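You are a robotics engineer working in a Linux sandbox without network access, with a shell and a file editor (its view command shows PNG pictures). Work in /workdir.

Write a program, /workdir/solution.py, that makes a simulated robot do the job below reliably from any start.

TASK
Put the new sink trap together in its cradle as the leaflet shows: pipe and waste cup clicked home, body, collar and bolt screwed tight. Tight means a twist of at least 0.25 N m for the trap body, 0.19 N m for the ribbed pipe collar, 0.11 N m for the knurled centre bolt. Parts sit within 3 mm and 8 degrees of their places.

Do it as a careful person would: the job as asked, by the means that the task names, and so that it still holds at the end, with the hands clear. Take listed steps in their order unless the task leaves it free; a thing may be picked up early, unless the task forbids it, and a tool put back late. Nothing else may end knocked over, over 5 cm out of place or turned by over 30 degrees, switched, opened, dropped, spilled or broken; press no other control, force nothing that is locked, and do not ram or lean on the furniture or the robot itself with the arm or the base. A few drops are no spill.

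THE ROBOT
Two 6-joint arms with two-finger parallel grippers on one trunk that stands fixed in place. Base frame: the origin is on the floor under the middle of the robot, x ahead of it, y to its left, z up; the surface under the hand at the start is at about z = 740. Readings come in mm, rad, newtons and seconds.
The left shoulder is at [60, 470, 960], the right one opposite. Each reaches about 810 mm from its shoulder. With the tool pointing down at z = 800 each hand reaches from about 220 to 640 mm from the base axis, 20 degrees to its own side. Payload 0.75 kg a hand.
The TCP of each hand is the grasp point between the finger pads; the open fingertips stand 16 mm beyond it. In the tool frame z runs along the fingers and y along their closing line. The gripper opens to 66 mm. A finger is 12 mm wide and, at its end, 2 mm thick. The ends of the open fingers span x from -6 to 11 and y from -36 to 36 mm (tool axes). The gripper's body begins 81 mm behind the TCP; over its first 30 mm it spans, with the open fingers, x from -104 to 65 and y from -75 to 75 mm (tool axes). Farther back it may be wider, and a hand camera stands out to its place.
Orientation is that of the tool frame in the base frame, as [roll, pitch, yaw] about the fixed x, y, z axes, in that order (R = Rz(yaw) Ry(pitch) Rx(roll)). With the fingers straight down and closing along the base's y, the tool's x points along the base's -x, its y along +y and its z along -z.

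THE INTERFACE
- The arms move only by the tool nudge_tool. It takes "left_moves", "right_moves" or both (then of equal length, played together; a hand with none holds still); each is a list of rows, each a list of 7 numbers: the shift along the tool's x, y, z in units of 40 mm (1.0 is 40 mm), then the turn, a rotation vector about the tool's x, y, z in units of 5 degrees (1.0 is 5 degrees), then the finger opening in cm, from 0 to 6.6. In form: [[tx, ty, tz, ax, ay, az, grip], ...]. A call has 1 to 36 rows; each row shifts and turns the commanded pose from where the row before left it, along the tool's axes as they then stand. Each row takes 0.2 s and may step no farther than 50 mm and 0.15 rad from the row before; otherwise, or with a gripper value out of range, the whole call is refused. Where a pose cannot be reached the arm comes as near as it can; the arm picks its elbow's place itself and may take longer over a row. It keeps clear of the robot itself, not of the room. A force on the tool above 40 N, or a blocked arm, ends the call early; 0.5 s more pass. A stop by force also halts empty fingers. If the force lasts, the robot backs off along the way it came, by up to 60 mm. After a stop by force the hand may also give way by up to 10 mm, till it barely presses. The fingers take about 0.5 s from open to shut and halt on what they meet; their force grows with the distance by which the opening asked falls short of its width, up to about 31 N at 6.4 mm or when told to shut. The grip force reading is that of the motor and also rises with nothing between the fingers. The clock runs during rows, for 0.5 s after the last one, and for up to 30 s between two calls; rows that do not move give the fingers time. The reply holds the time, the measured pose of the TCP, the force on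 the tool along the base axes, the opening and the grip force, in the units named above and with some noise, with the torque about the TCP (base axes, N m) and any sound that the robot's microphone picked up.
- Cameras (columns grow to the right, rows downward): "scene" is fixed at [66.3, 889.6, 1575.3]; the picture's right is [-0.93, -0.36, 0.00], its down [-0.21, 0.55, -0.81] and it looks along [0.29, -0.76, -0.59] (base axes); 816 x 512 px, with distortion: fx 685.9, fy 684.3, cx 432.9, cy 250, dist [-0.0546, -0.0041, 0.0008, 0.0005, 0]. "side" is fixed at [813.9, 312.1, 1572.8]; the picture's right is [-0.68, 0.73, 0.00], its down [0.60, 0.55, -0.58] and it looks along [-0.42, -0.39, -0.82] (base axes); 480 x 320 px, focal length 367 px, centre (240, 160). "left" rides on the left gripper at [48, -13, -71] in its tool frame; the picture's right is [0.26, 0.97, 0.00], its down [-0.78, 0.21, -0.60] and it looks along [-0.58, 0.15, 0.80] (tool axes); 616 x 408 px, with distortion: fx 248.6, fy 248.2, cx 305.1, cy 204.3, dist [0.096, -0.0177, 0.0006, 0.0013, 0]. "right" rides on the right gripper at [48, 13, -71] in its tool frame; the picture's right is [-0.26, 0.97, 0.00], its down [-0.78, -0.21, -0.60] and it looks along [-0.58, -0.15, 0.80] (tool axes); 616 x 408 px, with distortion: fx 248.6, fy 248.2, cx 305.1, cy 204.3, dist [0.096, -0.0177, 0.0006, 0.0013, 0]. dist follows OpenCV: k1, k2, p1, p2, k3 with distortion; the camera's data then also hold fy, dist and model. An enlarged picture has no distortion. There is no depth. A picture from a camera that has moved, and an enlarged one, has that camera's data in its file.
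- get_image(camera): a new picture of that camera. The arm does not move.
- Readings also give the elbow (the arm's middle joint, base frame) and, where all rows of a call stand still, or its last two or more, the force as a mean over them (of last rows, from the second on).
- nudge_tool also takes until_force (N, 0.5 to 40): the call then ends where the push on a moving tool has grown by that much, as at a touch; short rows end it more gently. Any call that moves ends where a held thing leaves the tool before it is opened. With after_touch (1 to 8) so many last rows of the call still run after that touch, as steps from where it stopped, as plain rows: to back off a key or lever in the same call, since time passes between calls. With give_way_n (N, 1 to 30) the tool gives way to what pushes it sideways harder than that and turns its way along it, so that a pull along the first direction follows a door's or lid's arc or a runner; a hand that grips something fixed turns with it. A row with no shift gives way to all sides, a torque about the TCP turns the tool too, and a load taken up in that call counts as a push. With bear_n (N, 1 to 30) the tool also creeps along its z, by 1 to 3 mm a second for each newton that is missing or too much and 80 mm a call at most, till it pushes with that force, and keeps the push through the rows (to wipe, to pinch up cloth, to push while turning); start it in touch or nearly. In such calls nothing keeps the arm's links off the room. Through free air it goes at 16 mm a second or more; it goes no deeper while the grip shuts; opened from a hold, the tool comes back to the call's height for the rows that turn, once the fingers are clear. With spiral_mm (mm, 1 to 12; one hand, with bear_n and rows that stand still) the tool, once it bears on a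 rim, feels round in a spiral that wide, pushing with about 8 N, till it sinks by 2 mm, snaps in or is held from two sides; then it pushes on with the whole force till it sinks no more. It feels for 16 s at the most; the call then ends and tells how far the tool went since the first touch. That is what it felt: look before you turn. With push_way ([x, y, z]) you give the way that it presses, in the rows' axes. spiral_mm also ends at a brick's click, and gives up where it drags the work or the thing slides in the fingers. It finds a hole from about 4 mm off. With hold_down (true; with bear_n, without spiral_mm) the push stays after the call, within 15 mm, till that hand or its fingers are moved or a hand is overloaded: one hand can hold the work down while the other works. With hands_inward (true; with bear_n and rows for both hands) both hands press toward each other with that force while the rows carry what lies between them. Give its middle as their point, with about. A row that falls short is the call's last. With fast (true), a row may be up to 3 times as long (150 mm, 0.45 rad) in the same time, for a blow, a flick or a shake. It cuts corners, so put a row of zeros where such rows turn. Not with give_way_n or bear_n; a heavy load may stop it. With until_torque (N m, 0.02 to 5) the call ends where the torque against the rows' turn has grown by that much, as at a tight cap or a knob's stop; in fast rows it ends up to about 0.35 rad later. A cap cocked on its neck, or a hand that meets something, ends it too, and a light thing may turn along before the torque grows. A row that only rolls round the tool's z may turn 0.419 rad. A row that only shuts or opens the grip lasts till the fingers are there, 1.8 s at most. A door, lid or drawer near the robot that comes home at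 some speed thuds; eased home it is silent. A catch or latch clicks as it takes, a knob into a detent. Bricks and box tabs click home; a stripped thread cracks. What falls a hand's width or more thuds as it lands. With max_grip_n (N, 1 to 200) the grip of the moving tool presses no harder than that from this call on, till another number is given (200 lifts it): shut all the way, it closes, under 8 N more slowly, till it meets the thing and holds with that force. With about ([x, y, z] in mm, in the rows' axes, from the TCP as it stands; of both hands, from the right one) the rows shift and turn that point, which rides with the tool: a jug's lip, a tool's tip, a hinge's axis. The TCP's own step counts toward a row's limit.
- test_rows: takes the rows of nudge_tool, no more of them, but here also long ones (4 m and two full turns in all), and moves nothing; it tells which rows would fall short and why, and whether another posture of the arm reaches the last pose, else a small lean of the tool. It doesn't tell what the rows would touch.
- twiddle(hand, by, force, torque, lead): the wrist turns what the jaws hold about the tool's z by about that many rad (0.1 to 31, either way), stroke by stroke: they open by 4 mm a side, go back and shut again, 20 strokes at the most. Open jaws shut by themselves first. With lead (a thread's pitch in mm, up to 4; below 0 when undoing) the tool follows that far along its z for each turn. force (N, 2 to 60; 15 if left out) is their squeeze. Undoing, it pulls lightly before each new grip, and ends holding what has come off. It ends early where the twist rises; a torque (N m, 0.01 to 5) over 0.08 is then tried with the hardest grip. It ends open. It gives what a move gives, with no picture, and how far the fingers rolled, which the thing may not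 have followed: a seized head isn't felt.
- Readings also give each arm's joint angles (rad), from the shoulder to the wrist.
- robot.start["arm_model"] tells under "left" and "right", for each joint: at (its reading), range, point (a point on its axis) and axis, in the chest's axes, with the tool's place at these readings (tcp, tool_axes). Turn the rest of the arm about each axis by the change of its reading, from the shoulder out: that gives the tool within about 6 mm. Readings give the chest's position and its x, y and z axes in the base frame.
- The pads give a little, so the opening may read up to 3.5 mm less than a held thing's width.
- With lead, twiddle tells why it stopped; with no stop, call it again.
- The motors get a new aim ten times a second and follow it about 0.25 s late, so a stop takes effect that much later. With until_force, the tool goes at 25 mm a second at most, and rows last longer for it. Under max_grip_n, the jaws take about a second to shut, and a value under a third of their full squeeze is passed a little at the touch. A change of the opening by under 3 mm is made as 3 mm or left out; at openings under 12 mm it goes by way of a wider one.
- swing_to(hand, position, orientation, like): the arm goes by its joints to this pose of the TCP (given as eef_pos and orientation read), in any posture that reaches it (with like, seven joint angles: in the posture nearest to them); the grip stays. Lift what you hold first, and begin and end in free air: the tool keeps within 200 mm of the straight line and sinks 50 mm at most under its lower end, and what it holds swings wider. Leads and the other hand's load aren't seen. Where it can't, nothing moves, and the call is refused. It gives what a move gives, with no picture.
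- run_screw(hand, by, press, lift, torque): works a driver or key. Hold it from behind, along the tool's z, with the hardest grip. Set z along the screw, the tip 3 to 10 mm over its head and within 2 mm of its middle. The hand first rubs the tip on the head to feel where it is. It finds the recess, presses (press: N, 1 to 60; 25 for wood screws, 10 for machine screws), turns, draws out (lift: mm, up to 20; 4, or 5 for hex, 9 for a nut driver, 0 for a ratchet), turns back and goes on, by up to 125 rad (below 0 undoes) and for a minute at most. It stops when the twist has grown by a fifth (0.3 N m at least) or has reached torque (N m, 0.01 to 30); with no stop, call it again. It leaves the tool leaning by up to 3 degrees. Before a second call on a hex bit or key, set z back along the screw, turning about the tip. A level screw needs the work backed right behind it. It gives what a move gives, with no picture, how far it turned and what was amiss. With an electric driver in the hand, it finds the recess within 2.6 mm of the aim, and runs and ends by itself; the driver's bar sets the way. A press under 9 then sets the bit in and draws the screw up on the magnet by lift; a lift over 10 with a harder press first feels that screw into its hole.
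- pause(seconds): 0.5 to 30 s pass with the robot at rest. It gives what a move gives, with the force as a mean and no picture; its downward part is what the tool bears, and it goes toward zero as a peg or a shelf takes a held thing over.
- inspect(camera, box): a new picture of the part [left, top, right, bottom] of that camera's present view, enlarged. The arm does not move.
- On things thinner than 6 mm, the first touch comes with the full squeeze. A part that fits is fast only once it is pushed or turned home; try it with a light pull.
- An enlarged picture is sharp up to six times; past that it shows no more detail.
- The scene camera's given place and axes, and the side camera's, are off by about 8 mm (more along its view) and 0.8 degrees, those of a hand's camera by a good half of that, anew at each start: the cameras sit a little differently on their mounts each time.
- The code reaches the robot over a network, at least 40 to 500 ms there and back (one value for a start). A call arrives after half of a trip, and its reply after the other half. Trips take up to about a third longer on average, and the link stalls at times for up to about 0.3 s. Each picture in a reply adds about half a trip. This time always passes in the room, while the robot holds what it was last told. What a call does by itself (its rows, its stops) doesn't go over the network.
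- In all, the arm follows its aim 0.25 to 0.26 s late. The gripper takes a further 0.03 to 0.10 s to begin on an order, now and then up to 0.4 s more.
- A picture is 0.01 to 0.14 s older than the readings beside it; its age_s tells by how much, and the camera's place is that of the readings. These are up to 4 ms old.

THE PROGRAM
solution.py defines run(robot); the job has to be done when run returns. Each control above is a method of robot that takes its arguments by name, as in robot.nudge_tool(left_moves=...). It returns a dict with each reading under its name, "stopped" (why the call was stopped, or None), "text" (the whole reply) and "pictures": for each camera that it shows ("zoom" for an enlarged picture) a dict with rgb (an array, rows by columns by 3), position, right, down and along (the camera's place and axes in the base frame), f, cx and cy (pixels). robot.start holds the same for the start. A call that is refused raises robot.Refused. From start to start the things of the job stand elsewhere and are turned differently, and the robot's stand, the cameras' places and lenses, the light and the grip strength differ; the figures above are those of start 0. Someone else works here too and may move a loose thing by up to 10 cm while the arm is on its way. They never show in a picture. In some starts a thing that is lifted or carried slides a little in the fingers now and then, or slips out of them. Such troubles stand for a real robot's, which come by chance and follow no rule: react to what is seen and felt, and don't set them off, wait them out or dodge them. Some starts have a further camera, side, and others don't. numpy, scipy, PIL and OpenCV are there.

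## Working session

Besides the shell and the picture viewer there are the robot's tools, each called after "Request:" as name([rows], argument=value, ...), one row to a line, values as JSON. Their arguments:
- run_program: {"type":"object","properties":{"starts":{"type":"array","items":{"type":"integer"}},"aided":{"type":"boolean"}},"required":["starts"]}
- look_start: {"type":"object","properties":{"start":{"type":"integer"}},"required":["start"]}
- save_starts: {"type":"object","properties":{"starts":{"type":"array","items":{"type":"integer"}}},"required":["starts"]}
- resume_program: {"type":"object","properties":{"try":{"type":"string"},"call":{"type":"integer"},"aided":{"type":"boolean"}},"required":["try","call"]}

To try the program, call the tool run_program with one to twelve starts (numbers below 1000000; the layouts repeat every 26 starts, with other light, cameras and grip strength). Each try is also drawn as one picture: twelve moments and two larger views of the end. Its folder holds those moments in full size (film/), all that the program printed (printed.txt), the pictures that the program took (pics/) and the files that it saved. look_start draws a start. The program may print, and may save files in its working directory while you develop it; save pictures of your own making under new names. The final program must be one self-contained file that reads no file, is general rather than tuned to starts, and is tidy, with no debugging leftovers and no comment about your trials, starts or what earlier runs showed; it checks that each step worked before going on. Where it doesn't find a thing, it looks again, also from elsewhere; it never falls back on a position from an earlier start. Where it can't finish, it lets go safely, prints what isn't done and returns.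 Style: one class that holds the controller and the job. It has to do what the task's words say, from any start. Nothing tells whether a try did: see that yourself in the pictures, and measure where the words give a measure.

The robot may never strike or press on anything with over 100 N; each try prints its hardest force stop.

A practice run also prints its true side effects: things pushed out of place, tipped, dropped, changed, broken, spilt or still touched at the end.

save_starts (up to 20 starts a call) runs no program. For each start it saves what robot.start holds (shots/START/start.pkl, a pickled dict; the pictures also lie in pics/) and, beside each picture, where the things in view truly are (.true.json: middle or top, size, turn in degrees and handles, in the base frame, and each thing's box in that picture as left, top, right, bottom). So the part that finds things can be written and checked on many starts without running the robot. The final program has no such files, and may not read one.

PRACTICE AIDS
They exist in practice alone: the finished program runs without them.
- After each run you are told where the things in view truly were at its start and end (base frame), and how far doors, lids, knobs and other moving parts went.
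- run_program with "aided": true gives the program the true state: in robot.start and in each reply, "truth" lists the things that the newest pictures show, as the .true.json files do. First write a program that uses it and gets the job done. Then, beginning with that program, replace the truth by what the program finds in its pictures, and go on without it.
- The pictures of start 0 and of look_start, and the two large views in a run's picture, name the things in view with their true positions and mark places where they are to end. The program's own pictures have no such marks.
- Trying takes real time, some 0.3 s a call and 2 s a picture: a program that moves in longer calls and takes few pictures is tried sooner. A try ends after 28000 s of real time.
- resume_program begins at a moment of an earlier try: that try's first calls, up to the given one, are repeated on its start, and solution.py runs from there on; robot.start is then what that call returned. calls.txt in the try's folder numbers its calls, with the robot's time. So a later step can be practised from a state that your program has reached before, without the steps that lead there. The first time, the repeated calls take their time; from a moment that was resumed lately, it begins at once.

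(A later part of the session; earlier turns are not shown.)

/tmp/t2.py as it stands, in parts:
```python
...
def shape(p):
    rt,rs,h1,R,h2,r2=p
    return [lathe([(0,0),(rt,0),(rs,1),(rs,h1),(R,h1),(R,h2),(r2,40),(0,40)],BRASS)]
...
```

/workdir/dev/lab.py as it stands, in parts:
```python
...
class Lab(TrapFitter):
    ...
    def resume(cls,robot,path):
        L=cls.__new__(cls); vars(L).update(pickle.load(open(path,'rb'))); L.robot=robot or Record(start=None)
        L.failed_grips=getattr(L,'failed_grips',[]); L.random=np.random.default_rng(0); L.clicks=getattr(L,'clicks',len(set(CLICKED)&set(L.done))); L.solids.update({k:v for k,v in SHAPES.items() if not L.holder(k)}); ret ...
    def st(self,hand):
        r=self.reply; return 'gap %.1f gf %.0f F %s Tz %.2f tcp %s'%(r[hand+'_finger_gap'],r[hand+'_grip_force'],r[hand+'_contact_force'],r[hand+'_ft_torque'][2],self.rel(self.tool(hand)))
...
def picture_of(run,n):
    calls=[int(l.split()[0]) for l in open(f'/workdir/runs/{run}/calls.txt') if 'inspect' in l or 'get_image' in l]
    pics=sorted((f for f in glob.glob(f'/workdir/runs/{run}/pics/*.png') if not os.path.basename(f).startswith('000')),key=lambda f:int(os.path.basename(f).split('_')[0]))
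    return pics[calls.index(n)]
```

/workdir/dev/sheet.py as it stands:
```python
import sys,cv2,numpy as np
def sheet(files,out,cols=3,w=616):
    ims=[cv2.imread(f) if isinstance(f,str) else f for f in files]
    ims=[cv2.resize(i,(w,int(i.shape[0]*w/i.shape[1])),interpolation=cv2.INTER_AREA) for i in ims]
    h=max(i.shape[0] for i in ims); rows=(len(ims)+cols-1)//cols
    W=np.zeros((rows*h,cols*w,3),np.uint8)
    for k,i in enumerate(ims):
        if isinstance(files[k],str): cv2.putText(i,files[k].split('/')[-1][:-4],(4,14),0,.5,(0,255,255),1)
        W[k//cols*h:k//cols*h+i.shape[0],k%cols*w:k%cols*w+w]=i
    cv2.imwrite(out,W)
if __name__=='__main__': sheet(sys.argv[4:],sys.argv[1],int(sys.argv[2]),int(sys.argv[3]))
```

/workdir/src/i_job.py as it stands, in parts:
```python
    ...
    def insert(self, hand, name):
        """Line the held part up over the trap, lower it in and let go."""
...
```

```bash
cd /workdir && grep -n "===== flange" runs/074_start167/log.txt | head -3; awk '/===== flange/{f=1} f' runs/074_start167/log.txt | cut -c1-190 | head -130
```

```text
351: 566  1009 ===== flange
405: 663  1193 ===== flange
 566  1009 ===== flange
 566  1009 plan flange (False,) {} right 3.9 t-40
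 568  1018   see flange right 0.79 n296 st0.6 at [-215.2 -317.2   -1.9] tilt [-23.7  -0.1]  #224
 570  1020   see flange right 0.71 n268 st0.2 at [-215.3 -317.2   -2. ] tilt [-23.5  -0.2]  #225
 571  1022   settle True  [ 0.5 -0.9  0. ] 0.3deg
 572  1024   shut right flange gap 58.0 gf 31 F [-0.8, 1.4, 3.5] Tz -0.04 tcp [-215.5 -315.1   17.8]
 574  1026   see flange right 0.76 n238 st1.3 at [-215.9 -319.6   25.9] tilt [-22.6   0.6]  #226
 577  1036   see trap right 0.48 n51 st0.1 at [-0.6 -0.7  0.1] tilt [ 0.1 -0. ] yaw -0.4 #227
 577  1036   see flange right 0.72 n239 st0.2 at [ -0.8  -1.4 221.2] tilt [1.4 0.8]  #228
 578  1036   see trap left 0.71 n679 st0.8 at [-0.7 -0.6  0.1] tilt [ 0.  -0.1] yaw -0.4 #229
 578  1036   see flange left 0.54 n267 st2.5 at [ -0.7  -1.6 221.1] tilt [1.9 0.3]  #230
 580  1040   see trap left 0.67 n580 st0.3 at [-0.8 -0.5  0.1] tilt [ 0.  -0.1] yaw -0.4 #231
 580  1040   see flange left 0.77 n269 st6.0 at [ -1.   -0.4 205.1] tilt [-0.3  0.4]  #232
 591  1052   lower gate 6.0: 0.5/12.8 1.1/10.9 0.6/9.3 0.2/9.5 0.0/8.5 0.3/8.1 0.2/7.3 0.2/5.9 0.2/5.7 0.2/4.2 0.4/3.8 -> 1.1/3.3 F [5.8, 4.5, 2.2] gap 58.0
 592  1052   see trap left 0.67 n473 st1.2 at [-0.9 -0.4  0.1] tilt [0. 0.] yaw -0.4 #233
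 592  1052   see flange left 0.80 n204 st0.1 at [ -1.2   0.  195.7] tilt [-1. -0.]  #234
 595  1056   lower gate 99.0: 0.6/3.6 1.3/3.7 1.2/3.7 -> 0.7/3.4 F [4.2, 3.5, 6.0] gap 58.0
 595  1056   open right flange at [ -1.1   0.3 195.5] gap 58.0 gf 31 F [4.2, 3.5, 6.0] Tz 0.05 tcp [ -4.1  -8.6 213.9]
 599  1060   see trap left 0.66 n418 st1.0 at [-0.8 -0.4  0.1] tilt [ 0.1 -0. ] yaw -0.4 #235
 600  1060   MISS trap right 0.25 n213 st1.0 at [-0.8 -0.4  0.1] tilt [ 0.1 -0. ] yaw -0.4 #236
 600  1060   MISS trap right 0.26 n220 st0.1 at [-0.8 -0.4  0.1] tilt [ 0.1 -0. ] yaw -0.4 #237
 600  1060   see flange left 0.50 n287 st1.3 at [ -1.1   0.7 192. ] tilt [ 5.6 -9.3]  #238
 600  1060   see flange right 0.75 n258 st4.9 at [ -1.2   1.1 192.3] tilt [ 5.4 -9.2]  #239
 600  1060 tamp flange [192.16   1.58   0.19]
 603  1082   see trap right 0.52 n109 st1.4 at [-0.8 -0.4  0.2] tilt [ 0.1 -0.2] yaw -0.4 #240
 603  1082   see flange right 0.68 n310 st7.9 at [ -1.1   1.1 192.5] tilt [ 5.1 -8.9]  #241
 615  1096   lower gate 10.6: 0.7/19.9 0.1/18.0 1.2/14.1 1.5/14.9 1.4/15.0 0.4/14.6 0.9/12.1 1.3/10.9 0.1/11.3 0.3/11.1 0.6/11.0 -> 0.3/9.7 F [3.6, 3.8, 1.4] gap 48.0
 618  1100   see trap left 0.65 n435 st0.9 at [-0.7 -0.3  0.2] tilt [ 0.1 -0.2] yaw -0.4 #242
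 619  1100   see trap right 0.56 n59 st0.4 at [-0.8 -0.3  0.2] tilt [ 0.  -0.2] yaw -0.4 #243
 619  1100   see flange left 0.47 n289 st0.3 at [ -1.    0.8 192.4] tilt [ 5.4 -9.4]  #244
 619  1100   see flange right 0.67 n310 st6.9 at [ -1.4   1.2 192.7] tilt [ 5.1 -9. ]  #245
 619  1100 tamp flange [192.5    2.53   0.18]
 622  1117   see trap right 0.51 n91 st0.2 at [-0.8 -0.4  0.2] tilt [ 0.1 -0.3] yaw -0.4 #246
 622  1117   see flange right 0.68 n309 st1.9 at [ -1.3   1.2 192.7] tilt [ 5.  -8.9]  #247
 636  1133   lower gate 10.8: 1.2/17.3 0.4/16.5 1.1/12.6 0.4/12.4 0.7/11.6 0.5/11.1 1.1/10.6 0.7/10.2 0.5/10.3 0.8/10.9 0.8/10.8 0.5/11.0 0.4/10.9 -> 0.5/10.9 F [2.3, 2.1, 0.3] gap 48.0
 639  1137   see trap left 0.63 n433 st1.2 at [-0.9 -0.3  0.2] tilt [ 0.  -0.2] yaw -0.4 #248
 640  1137   see trap right 0.57 n48 st0.2 at [-0.8 -0.3  0.2] tilt [ 0.  -0.2] yaw -0.4 #249
 640  1137   see flange left 0.48 n288 st0.3 at [ -1.3   0.6 192.2] tilt [ 5.4 -9.3]  #250
 640  1137   see flange right 0.69 n298 st6.3 at [ -1.5   1.1 192.5] tilt [ 5.1 -9. ]  #251
 640  1137 tamp flange [192.38   2.5    0.18]
 643  1154   see trap right 0.52 n89 st0.1 at [-0.8 -0.3  0.1] tilt [ 0.  -0.3] yaw -0.4 #252
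 643  1154   see flange right 0.67 n308 st1.5 at [ -1.5   1.1 192.5] tilt [ 5. -9.]  #253
 655  1168   lower gate 10.7: 1.2/18.8 1.3/14.5 0.5/13.9 0.5/12.5 0.6/11.6 0.7/11.3 0.7/11.3 0.4/11.5 0.3/9.2 0.8/7.2 1.2/6.9 -> 1.5/6.9 F [2.7, 5.1, 4.4] gap 48.0
 658  1172   see trap left 0.66 n399 st0.9 at [-0.7 -0.2  0.2] tilt [ 0.  -0.2] yaw -0.4 #254
 659  1172   see trap right 0.54 n70 st0.7 at [-0.8 -0.3  0.1] tilt [-0.1 -0.3] yaw -0.4 #255
 659  1172   see flange left 0.46 n288 st0.2 at [ -1.    0.7 192.1] tilt [ 3.6 -9.6]  #256
 659  1172   see flange right 0.68 n312 st4.2 at [ -1.3   1.1 192.3] tilt [ 3.3 -9.3]  #257
 659  1172 join flange [192.15   2.44   0.17]
Setback: the flange is not in its place.
 659  1172 RECOVER flange
 662  1193   see trap left 0.71 n389 st1.0 at [-0.9 -0.4  0.1] tilt [-0.1 -0.2] yaw -0.4 #258
 663  1193   see trap right 0.66 n248 st3.5 at [-1.1 -0.4  0.1] tilt [ 0.1 -0.4] yaw -0.4 #259
 663  1193   see flange left 0.49 n292 st0.5 at [ -1.    0.  192.2] tilt [ 3.6 -9.7]  #260
 663  1193   see flange right 0.69 n308 st4.5 at [ -1.    0.5 192.5] tilt [ 3.4 -9.4]  #261
 663  1193 ===== flange
 663  1193 tamp flange [192.32   2.34   0.17]
 666  1214   see trap right 0.53 n99 st0.4 at [-1.  -0.5  0.1] tilt [ 0.2 -0.4] yaw -0.4 #262
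 666  1214   see flange right 0.69 n310 st2.4 at [ -0.9   0.5 192.5] tilt [ 3.2 -9.3]  #263
 676  1226   lower gate 10.6: 1.6/17.8 1.0/16.5 0.2/12.6 0.2/11.2 0.5/8.1 0.4/8.1 1.1/7.6 1.5/6.7 0.7/2.3 -> 1.6/-0.6 F [2.2, 2.3, 1.7] gap 48.0
 679  1231   see trap left 0.63 n428 st1.9 at [-0.9 -0.5  0.2] tilt [ 0.1 -0.2] yaw -0.4 #264
 680  1231   see trap right 0.46 n66 st0.6 at [-0.9 -0.6  0.2] tilt [ 0.1 -0.3] yaw -0.4 #265
 680  1231   see flange left 0.67 n292 st0.1 at [ -0.4  -1.4 187.7] tilt [-0.   0.3]  #266
 680  1231   see flange right 0.67 n282 st3.2 at [ -0.5  -1.1 187.7] tilt [ 0.  -0.1]  #267
 680  1231 join flange [187.59   0.74   0.01]
 680  1231 ===== bolt
 680  1231 plan bolt (False,) {} left 2.5 t40
 682  1247   see bolt left 0.74 n116 st0.2 at [54.9 72.9 -0.4] tilt [-0.2  0.4]  #268
 684  1250   see bolt left 0.73 n118 st0.7 at [54.9 73.  -0.4] tilt [-0.2  0.4]  #269
 685  1252   settle True  [ 0.2 -0.  -0.3] 0.1deg
 686  1253   shut left bolt gap 16.4 gf 31 F [-4.9, 3.3, 0.7] Tz -0.04 tcp [53.7 75.7 41.3]
 688  1255   see bolt left 0.84 n93 st0.0 at [53.1 72.6 27.3] tilt [0.4 0.2]  #270
 692  1277   see trap left 0.51 n265 st2.0 at [-0.8 -0.5  0.1] tilt [ 0.2 -0.2] yaw -0.4 #271
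 692  1277   see bolt left 0.85 n93 st0.1 at [ -0.2  -0.6 216.3] tilt [-0.1 -0.4]  #272
 693  1277   see trap right 0.62 n641 st1.7 at [-1.  -0.4  0.1] tilt [ 0.2 -0.3] yaw -0.4 #273
 693  1277   see bolt right 0.70 n67 st1.6 at [ -0.1  -0.8 216.5] tilt [-0.2 -0.4]  #274
 695  1281   see trap right 0.62 n701 st0.3 at [-1.2 -0.4  0.1] tilt [ 0.1 -0.3] yaw -0.4 #275
 695  1281   see bolt right 0.66 n67 st1.4 at [  1.2  -2.5 198.4] tilt [-0.1 -0.2]  #276
 710  1297   lower gate 6.0: 2.2/14.6 0.7/9.0 0.4/8.9 0.3/8.6 1.2/7.6 1.2/7.3 0.9/6.9 0.6/6.7 0.7/6.2 0.6/5.9 0.3/5.8 0.1/4.5 0.4/4.2 1.1/2.9 1.0/2.4 -> 0.3/-0.8 F [2.0, -2.3, 2.8] gap 16.1
 711  1297   see trap right 0.63 n679 st2.3 at [-1.3 -0.2  0.1] tilt [ 0.1 -0.4] yaw -0.4 #277
 711  1297   MISS bolt right 0.64 n20 st0.0 at [ -0.7  -1.4 183. ] tilt [ 0.4 -0.6]  #278
 712  1297   see trap left 0.52 n367 st2.4 at [-0.9 -0.3  0.1] tilt [-0.  -0.3] yaw -0.4 #279
 712  1297   see bolt left 0.80 n79 st0.3 at [ -0.8  -1.6 183.1] tilt [-0.1 -0.3]  #280
 712  1297   lower gate 99.0:  -> 0.4/-0.5 F [2.0, -2.3, 2.8] gap 16.1
 712  1297   open left bolt at [ -0.8  -1.6 183.1] gap 16.1 gf 31 F [2.0, -2.3, 2.8] Tz -0.04 tcp [ -2.7   0.3 224.6]
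 716  1303   see trap right 0.65 n679 st1.0 at [-1.  -0.2  0.1] tilt [-0.  -0.3] yaw -0.4 #281
 717  1303   see trap left 0.55 n285 st1.3 at [-1.1 -0.2  0. ] tilt [-0.1 -0.1] yaw -0.4 #282
 717  1303   see bolt right 0.62 n74 st0.2 at [ -0.9  -0.7 182.5] tilt [ 0.6 -0.2]  #283
 717  1303   see bolt left 0.81 n102 st0.4 at [ -0.8  -0.8 182.5] tilt [ 0.1 -0. ]  #284
 717  1303   sweep left -5.6 13 t50 az0
 717  1303   sweep right -6.0 13 t45 az90
 721  1327   see trap right 0.47 n349 st5.1 at [-0.8 -0.6  0.1] tilt [-0.   0.1] yaw -0.4 #285
 721  1327   see bolt right 0.77 n100 st2.8 at [ -0.7  -0.4 182.5] tilt [0.2 0. ]  #286
 728  1336   settle True 0.5/2.2 0.3/1.6 0.6/1.2 1.1/1.0 1.2/0.5 1.2/-2.1 [0.  0.8 0.2] 0.5deg
 729  1338   shut right bolt gap 16.4 gf 31 F [-6.6, -3.9, 0.7] Tz -0.06 tcp [ -0.7  -4.5 224.4]
 731  1342   stroke bolt 90 z 182.2 yaw -76 gap 16.4 4 idle 0.07 False
 737  1354   stroke bolt 90 z 181.9 yaw -166 gap 16.4 2 idle 0.06 False
 741  1360   see trap left 0.68 n686 st1.9 at [-0.9 -0.5  0.1] tilt [-0.1  0.1] yaw -0.4 #287
 741  1360   see bolt left 0.73 n74 st0.3 at [ -0.8  -0.8 182.1] tilt [ 0.1 -0.1]  #288
 744  1367   stroke bolt 90 z 181.8 yaw 104 gap 16.4 8 idle 0.07 False
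 750  1379   stroke bolt 90 z 181.6 yaw 14 gap 16.4 7 idle 0.07 False
 756  1391   stroke bolt 90 z 181.3 yaw -76 gap 16.4 4 idle 0.07 False
 760  1397   see trap left 0.68 n675 st0.5 at [-0.8 -0.5  0.1] tilt [-0.   0.1] yaw -0.4 #289
 760  1397   see bolt left 0.75 n72 st0.1 at [ -0.7  -0.8 181.4] tilt [ 0.2 -0.1]  #290
 763  1404   stroke bolt 90 z 181.1 yaw -166 gap 16.1 1 idle 0.06 False
 769  1416   stroke bolt 90 z 180.8 yaw 103 gap 16.4 7 idle 0.07 False
 775  1428   stroke bolt 90 z 180.6 yaw 14 gap 16.1 3 idle 0.06 False
 779  1434   see trap left 0.69 n676 st0.2 at [-0.9 -0.4  0.1] tilt [-0.   0.1] yaw -0.4 #291
 779  1434   see bolt left 0.73 n72 st0.1 at [ -0.7  -0.9 180.6] tilt [ 0.2 -0.1]  #292
 782  1441   stroke bolt 90 z 180.2 yaw -76 gap 16.1 5 idle 0.05 False
 788  1453   stroke bolt 90 z 180.0 yaw -167 gap 16.1 6 idle 0.06 False
 794  1465   stroke bolt 90 z 179.7 yaw 103 gap 16.1 5 idle 0.05 False
 798  1471   see trap left 0.70 n676 st0.1 at [-0.9 -0.4  0.1] tilt [-0.1  0.1] yaw -0.4 #293
 798  1471   see bolt left 0.74 n70 st0.0 at [ -0.8  -0.9 179.8] tilt [ 0.2 -0.1]  #294
 801  1478   stroke bolt 90 z 179.5 yaw 13 gap 16.1 7 idle 0.06 False
 807  1490   stroke bolt 90 z 179.3 yaw -77 gap 16.4 10 idle 0.06 False
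 813  1502   stroke bolt 90 z 179.0 yaw -167 gap 16.1 2 idle 0.06 False
 817  1508   see trap left 0.66 n663 st0.4 at [-0.9 -0.3  0.1] tilt [-0.   0.1] yaw -0.4 #295
 817  1508   see bolt left 0.72 n70 st0.0 at [ -0.7  -1.  179. ] tilt [ 0.2 -0.2]  #296
 820  1515   stroke bolt 90 z 178.7 yaw 103 gap 16.4 5 idle 0.05 False
 826  1526   stroke bolt 90 z 178.4 yaw 13 gap 16.1 4 idle 0.05 False
 832  1538   stroke bolt 90 z 178.2 yaw -77 gap 16.4 8 idle 0.05 False
 836  1544   see trap left 0.66 n658 st1.3 at [-0.8 -0.1  0.1] tilt [-0.   0.1] yaw -0.4 #297
 836  1544   see bolt left 0.73 n68 st0.2 at [ -0.5  -1.  178.2] tilt [ 0.2 -0.2]  #298
 839  1551   stroke bolt 90 z 177.8 yaw -168 gap 16.4 3 idle 0.05 False
 845  1563   stroke bolt 90 z 177.6 yaw 103 gap 16.1 4 idle 0.05 False
 862  1586   stroke bolt 90 z 177.3 yaw 13 gap 16.1 9 5 3 5 4 2 2 2 4 4 3 6 idle 0.04 False
 866  1592   see trap left 0.66 n657 st1.8 at [-1.  -0.2  0.1] tilt [-0.1  0.1] yaw -0.4 #299
 866  1592   see bolt left 0.75 n66 st0.4 at [ -0.7  -1.1 177.4] tilt [ 0.1 -0.3]  #300
 880  1610   stroke bolt 90 z 177.1 yaw -77 gap 16.4 8 3 5 6 2 3 5 4 4 7 5 7 idle 0.05 False
 897  1632   stroke bolt 90 z 176.8 yaw -167 gap 16.4 4 9 7 5 2 -1 5 7 3 6 7 8 idle 0.05 False
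```

View /workdir/runs/074_start167/film.png

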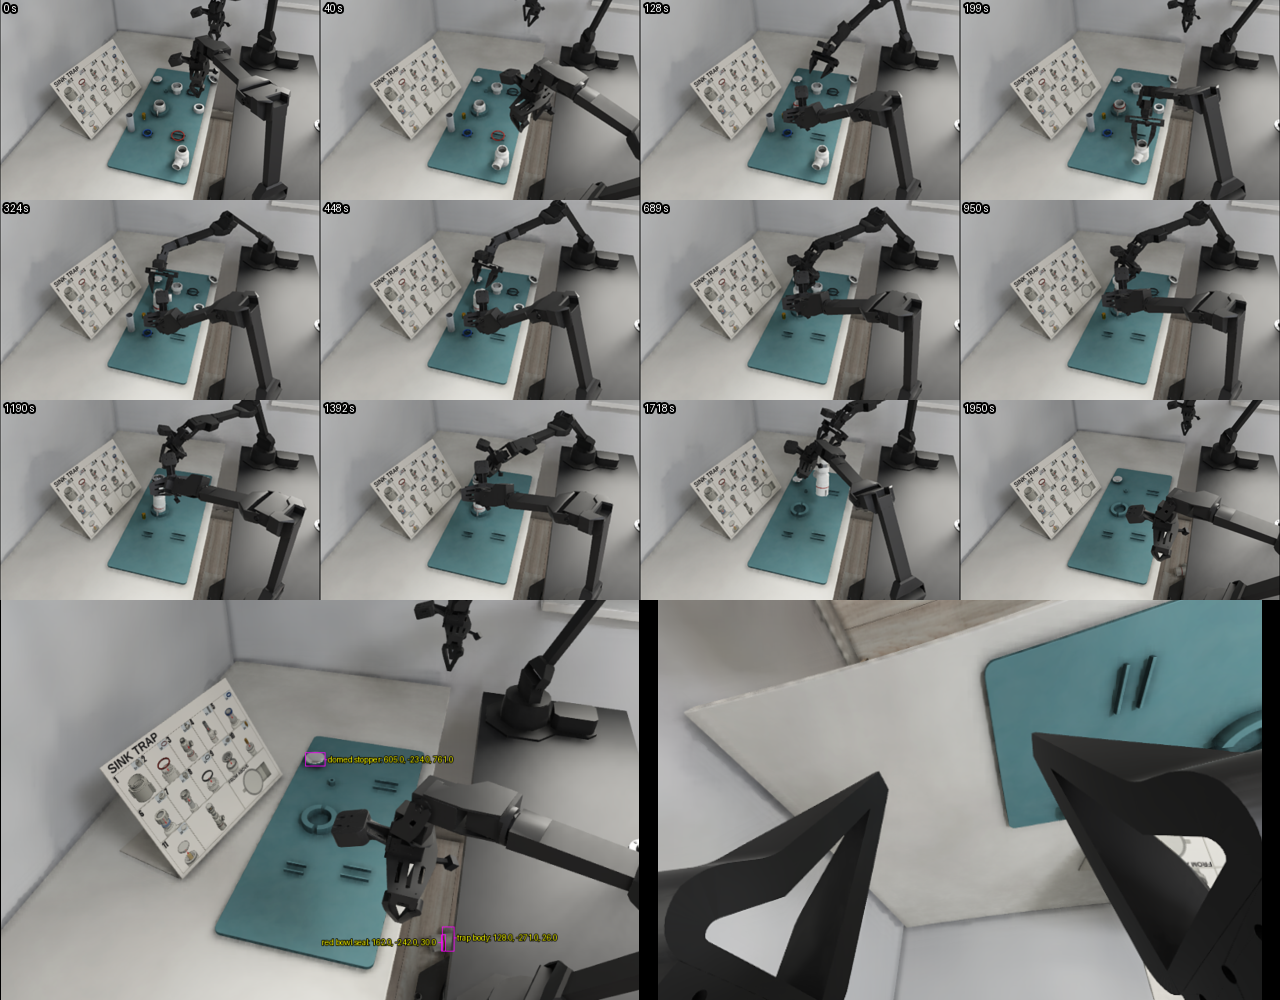

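```bash
cd /workdir && awk '$1>=897 || /Setback|Giving/' runs/074_start167/log.txt | cut -c1-200 | head -70
```

```text
Setback: the seal is not on its way to its seat.
Setback: the flange is not in its place.
 897  1632   stroke bolt 90 z 176.8 yaw -167 gap 16.4 4 9 7 5 2 -1 5 7 3 6 7 8 idle 0.05 False
 914  1655   stroke bolt 90 z 176.6 yaw 103 gap 16.1 6 8 6 3 4 0 3 7 8 9 5 4 idle 0.05 False
 918  1661   MISS trap left 0.15 n657 st1.4 at [-1.  -0.2  0.1] tilt [-0.1  0.1] yaw -0.4 #301
 918  1661   see trap left 0.61 n657 st20.4 at [-0.8  0.1  1.8] tilt [-0.4 -0.5] yaw -0.4 #302
 918  1661   see bolt left 0.64 n54 st6.6 at [ -1.8  -1.8 177.8] tilt [-0.5 -0.9]  #303
 934  1681   stroke bolt 90 z 175.9 yaw 11 gap 16.1 3 7 6 5 2 3 2 7 12 9 14 12 18 16 idle 0.05 True
 934  1681   press True 0 N gap 16.1 gf 31 F [-1.7, -4.5, 8.2] Tz 0.16 tcp [ -2.6  -4.3 220.4]
 938  1686   MISS trap left 0.05 n694 st2.3 at [-0.7  0.2  1.7] tilt [-0.3 -0.4] yaw -0.4 #304
 938  1686   MISS trap left 0.05 n675 st1.8 at [-0.7  0.2  1.7] tilt [-0.3 -0.4] yaw -0.4 #305
 939  1686   MISS trap right 0.14 n452 st7.1 at [-0.7  0.2  1.7] tilt [-0.3 -0.4] yaw -0.4 #306
 939  1686   MISS trap right 0.13 n452 st4.6 at [-0.7  0.2  1.7] tilt [-0.3 -0.4] yaw -0.4 #307
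 939  1686   MISS bolt left 0.09 n87 st2.3 at [ 19.9  -6.  185.7] tilt [-6.7 -6. ]  #308
 939  1686   MISS bolt right 0.40 n88 st1.9 at [ 19.9  -6.  185.7] tilt [-6.7 -6. ]  #309
Setback: the bolt is not on its way to its seat.
 939  1686 RECOVER bolt
 942  1706   MISS trap left 0.07 n683 st3.2 at [-0.7  0.2  1.7] tilt [-0.3 -0.4] yaw -0.4 #310
 942  1706   MISS trap left 0.09 n701 st5.0 at [-0.7  0.2  1.7] tilt [-0.3 -0.4] yaw -0.4 #311
 943  1706   MISS trap right 0.09 n541 st3.8 at [-0.7  0.2  1.7] tilt [-0.3 -0.4] yaw -0.4 #312
 943  1706   MISS trap right 0.07 n531 st1.0 at [-0.7  0.2  1.7] tilt [-0.3 -0.4] yaw -0.4 #313
 943  1706   MISS bolt left 0.01 n53 st0.0 at [-17.   13.8 173.9] tilt [24.9 11.3]  #314
 943  1706   see bolt right 0.55 n57 st1.3 at [-17.1  13.8 173.9] tilt [25.9 12.2]  #315
 943  1706 ===== bolt
 943  1706 plan bolt (False,) {} left 3.1 t55
 945  1718   MISS bolt left 0.04 n75 st0.4 at [-17.1  13.8 173.9] tilt [25.9 12.2]  #316
Setback: the bolt is not where it was.
 945  1718 RECOVER bolt
 948  1724   MISS trap left 0.06 n692 st4.0 at [-0.6  0.2  1.7] tilt [-0.3 -0.4] yaw -0.4 #317
 948  1724   MISS trap left 0.09 n706 st3.9 at [-0.6  0.2  1.7] tilt [-0.3 -0.4] yaw -0.4 #318
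 949  1724   MISS trap right 0.06 n526 st0.1 at [-0.6  0.2  1.7] tilt [-0.3 -0.4] yaw -0.4 #319
 949  1724   MISS trap right 0.08 n534 st2.1 at [-0.6  0.2  1.7] tilt [-0.3 -0.4] yaw -0.4 #320
 949  1724   MISS bolt left 0.07 n38 st0.4 at [-20.3   8.8 176.6] tilt [28.4 10.7]  #321
 949  1724   MISS bolt right 0.37 n41 st0.2 at [-20.3   8.8 176.6] tilt [28.4 10.7]  #322
 951  1737 recognise bolt False 0.26@(-55,-119)T23 0.11@(-91,-90)T7 0.13@(7,41)T0 0.27@(-64,-119)T30 0.24@(-84,-121)T37 0.10@(10,40)T0 33
 953  1750   see board left 0.97 n162 st2.3 at [525.2  -9.9 750. ] tilt [0. 0.] yaw -0.4 #323
 956  1753   see board left 0.85 n226 st1.0 at [525.2  -9.2 750. ] tilt [0. 0.] yaw -0.4 #324
 958  1756   see board left 0.73 n233 st1.0 at [525.2  -9.1 750. ] tilt [0. 0.] yaw -0.4 #325
 960  1760   see board left 0.84 n174 st0.6 at [525.1  -9.  750. ] tilt [0. 0.] yaw -0.4 #326
 963  1763   see board left 0.87 n93 st2.2 at [524.9  -9.  750. ] tilt [0. 0.] yaw -0.5 #327
 965  1766   see board left 0.87 n198 st2.8 at [525.1  -9.  750. ] tilt [0. 0.] yaw -0.4 #328
 966  1770   ! heard: thud, thud, thud
 967  1770   see board right 0.95 n143 st0.7 at [525.4  -8.9 750. ] tilt [0. 0.] yaw -0.4 #329
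 970  1773   see board right 0.85 n208 st2.1 at [525.7  -8.4 750. ] tilt [0. 0.] yaw -0.4 #330
 972  1776   see board right 0.82 n258 st0.1 at [525.7  -8.4 750. ] tilt [0. 0.] yaw -0.4 #331
 974  1780   see board right 0.79 n173 st0.6 at [525.9  -8.1 750. ] tilt [0. 0.] yaw -0.4 #332
 977  1783   see board right 0.85 n79 st1.3 at [525.9  -8.1 750. ] tilt [0. 0.] yaw -0.4 #333
 979  1786   see board right 0.89 n201 st0.6 at [525.9  -8.  750. ] tilt [0. 0.] yaw -0.4 #334
 979  1786 recognise bolt False 0.08@(173,-175)T0 0.14@(2,-44)T0 0.09@(1,46)T0 0.08@(180,-175)T0 0.08@(11,-39)T0 0.13@(18,40)T22 34
 981  1815   see board left 0.98 n167 st0.8 at [525.8  -8.  750. ] tilt [0. 0.] yaw -0.4 #335
 984  1818   see board left 0.89 n228 st0.8 at [525.9  -8.  750. ] tilt [0. 0.] yaw -0.4 #336
 986  1822   see board left 0.96 n241 st0.4 at [525.9  -8.1 750. ] tilt [0. 0.] yaw -0.4 #337
 988  1825   see board left 0.91 n182 st1.0 at [525.9  -8.2 750. ] tilt [0. 0.] yaw -0.4 #338
 991  1828   see board left 0.91 n99 st4.1 at [525.9  -8.2 750. ] tilt [0. 0.] yaw -0.4 #339
 993  1831   see board left 0.92 n205 st2.1 at [526.   -8.3 750. ] tilt [0. 0.] yaw -0.5 #340
 995  1834   see board right 0.96 n168 st0.4 at [526.   -8.2 750. ] tilt [0. 0.] yaw -0.5 #341
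 998  1838   see board right 0.88 n217 st1.9 at [526.1  -8.1 750. ] tilt [0. 0.] yaw -0.5 #342
1000  1841   see board right 0.95 n209 st0.2 at [526.1  -8.1 750. ] tilt [0. 0.] yaw -0.5 #343
1002  1845   see board right 0.89 n164 st1.0 at [526.2  -8.  750. ] tilt [0. 0.] yaw -0.5 #344
1005  1848   see board right 0.88 n85 st1.4 at [526.2  -8.  750. ] tilt [0. 0.] yaw -0.5 #345
1007  1851   see board right 0.91 n206 st1.9 at [526.2  -7.9 750. ] tilt [0. 0.] yaw -0.5 #346
1007  1851 recognise bolt False 0.13@(-262,69)T0 0.11@(-264,-77)T0 0.06@(-248,141)T0 0.18@(-263,63)T31 0.10@(-265,-72)T0 0.12@(-251,126)T0 34
1009  1880   see board left 0.97 n158 st0.8 at [526.2  -7.8 750. ] tilt [0. 0.] yaw -0.5 #347
1012  1884   see board left 0.85 n227 st0.2 at [526.1  -7.8 750. ] tilt [0. 0.] yaw -0.5 #348
1014  1887   see board left 0.69 n240 st1.0 at [526.1  -7.8 750. ] tilt [0. 0.] yaw -0.5 #349
1016  1891   see board left 0.73 n173 st2.8 at [526.1  -7.9 750. ] tilt [0. 0.] yaw -0.5 #350
1019  1894   see board left 0.84 n96 st2.2 at [526.1  -8.  750. ] tilt [0. 0.] yaw -0.5 #351
1021  1897   see board left 0.83 n196 st2.9 at [526.   -7.9 750. ] tilt [0. 0.] yaw -0.4 #352
1023  1902   see board right 0.89 n134 st0.3 at [526.   -7.9 750. ] tilt [0. 0.] yaw -0.4 #353
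1026  1905   see board right 0.80 n187 st0.4 at [526.   -7.9 750. ] tilt [0. 0.] yaw -0.4 #354
```

```bash
cd /workdir/runs/074_start167 && python ../../dev/sheet.py /tmp/s.jpg 4 450 dbg_299.jpg dbg_300.jpg dbg_301.jpg dbg_303.jpg dbg_304.jpg dbg_306.jpg dbg_310.jpg dbg_312.jpg dbg_316.jpg dbg_317.jpg dbg_319.jpg dbg_322.jpg; sed -n '912,942p' calls.txt | cut -c1-260
```

```text
912 1652.9 s nudge_tool
913 1654.1 s nudge_tool
914 1655.3 s nudge_tool
915 1656.3 s nudge_tool
916 1657.5 s nudge_tool
917 1661.2 s nudge_tool
918 1661.5 s inspect
919 1663.5 s nudge_tool
920 1664.5 s nudge_tool
921 1665.7 s nudge_tool
922 1666.9 s nudge_tool
923 1668.2 s nudge_tool
924 1669.4 s nudge_tool
925 1670.6 s nudge_tool
926 1671.8 s nudge_tool
927 1673.0 s nudge_tool
928 1674.3 s nudge_tool
929 1675.7 s nudge_tool
930 1676.9 s nudge_tool
931 1678.1 s nudge_tool
932 1679.1 s nudge_tool
933 1680.3 s nudge_tool
934 1681.4 s nudge_tool
935 1682.4 s nudge_tool
936 1683.6 s nudge_tool
937 1686.0 s nudge_tool
938 1686.3 s inspect
939 1687.3 s inspect
940 1701.6 s nudge_tool
941 1705.5 s nudge_tool
942 1705.8 s inspect
```

View /tmp/s.jpg

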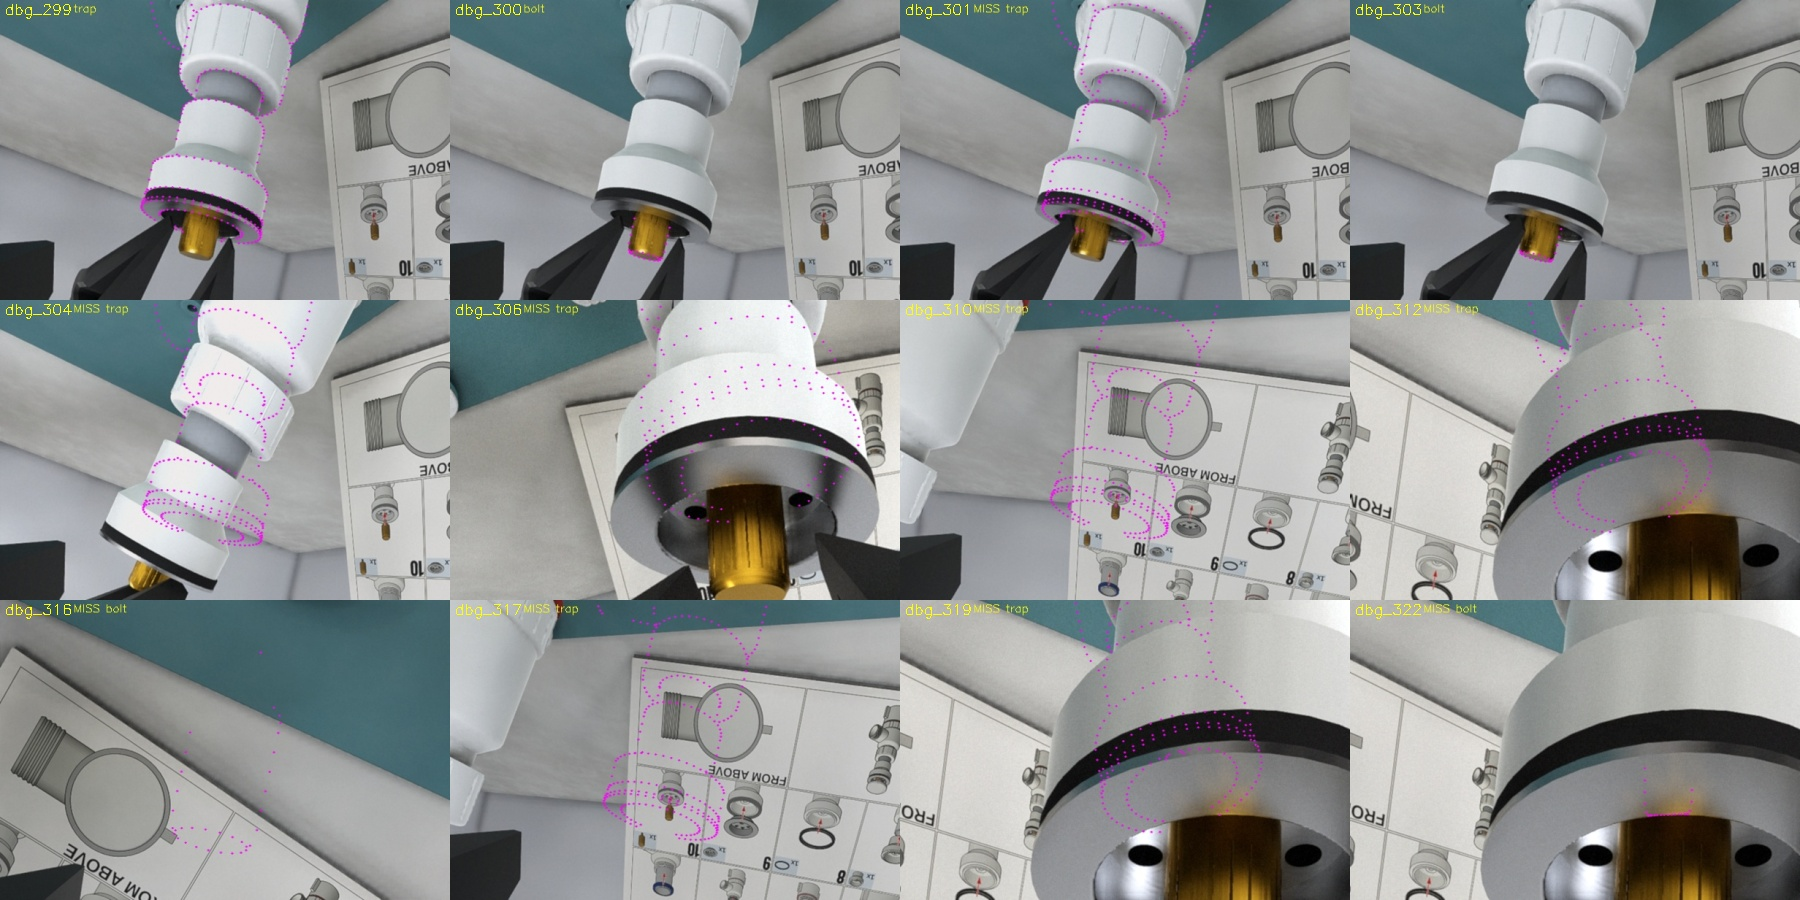

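```bash
cd /workdir/dev && ls ../runs/074_start167/*.pkl | tail -5; cat > /tmp/t.py <<'E'
import sys; sys.path.insert(0,'/workdir/dev')
from lab import *
for f in ('at_0939_bolt_recover','at_0945_bolt_recover'):
    L=Lab.resume(None,'/workdir/runs/074_start167/%s.pkl'%f); print(L.st('right'), L.arms['right'].opening)
E
python /tmp/t.py; cd ../runs/074_start167; ls pics | tail -3; python - <<'E'
import sys; sys.path.insert(0,'/workdir/dev')
from lab import *
fs=[picture_of('074_start167',n) for n in (779,836,866,918)]
print(fs)
ims=[]
for f in fs:
    im=cv2.imread(f); h,w=im.shape[:2]; ims.append(cv2.resize(im[int(h*.5):,int(w*.2):int(w*.7)],(800,int(800*h/w)),interpolation=cv2.INTER_CUBIC)[::-1,::-1])
cv2.imwrite('/tmp/s.jpg',np.vstack([np.hstack(ims[:2]),np.hstack(ims[2:])]))
E
```

```text
../runs/074_start167/at_0663_flange.pkl
../runs/074_start167/at_0680_bolt.pkl
../runs/074_start167/at_0939_bolt_recover.pkl
../runs/074_start167/at_0943_bolt.pkl
../runs/074_start167/at_0945_bolt_recover.pkl
gap 32.2 gf 0 F [1.7, 1.0, -4.3] Tz 0.03 tcp [-18.9  -5.4 248.5] 32.0
gap 66.0 gf 0 F [-0.1, 0.6, -2.6] Tz -0.03 tcp [-77.9 -97.7 320.4] 66.0
996_zoom.png
997_zoom.json
997_zoom.png
['/workdir/runs/074_start167/pics/834_zoom.png', '/workdir/runs/074_start167/pics/893_zoom.png', '/workdir/runs/074_start167/pics/923_zoom.png', '/workdir/runs/074_start167/pics/976_zoom.png']
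```

View /tmp/s.jpg

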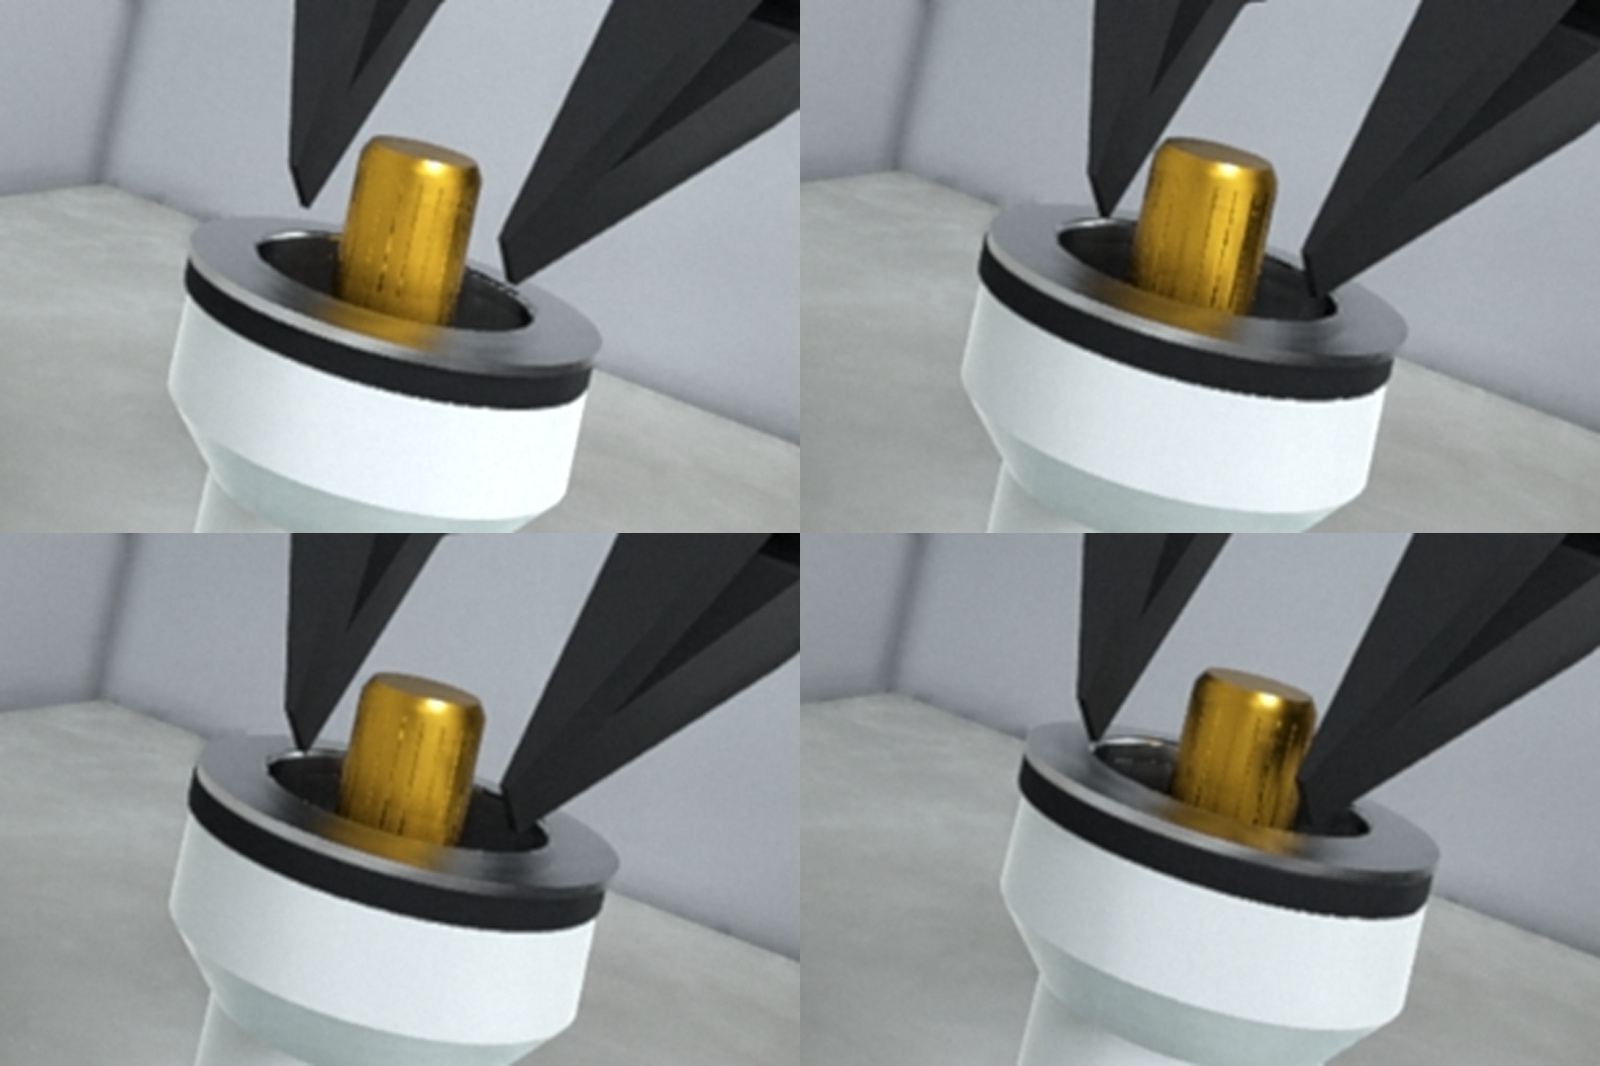

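```bash
cd /workdir/runs/074_start167; ls film; python - <<'E'
import sys; sys.path.insert(0,'/workdir/dev')
from lab import *
fs=[picture_of('074_start167',n) for n in (938,939,943,949)]
print(fs)
ims=[cv2.resize(cv2.imread(f),(800,530))[::-1,::-1] for f in fs]
im=np.vstack([np.hstack(ims[:2]),np.hstack(ims[2:])]); im=(255*(im/255.)**.7).astype(np.uint8)
cv2.imwrite('/tmp/s.jpg',im)
E
```

```text
00_0s.png
01_40s.png
02_128s.png
03_199s.png
04_324s.png
05_448s.png
06_689s.png
07_950s.png
08_1190s.png
09_1392s.png
10_1718s.png
11_1950s.png
['/workdir/runs/074_start167/pics/996_zoom.png', '/workdir/runs/074_start167/pics/997_zoom.png', '/workdir/runs/074_start167/pics/1001_zoom.png', '/workdir/runs/074_start167/pics/1008_zoom.png']
```

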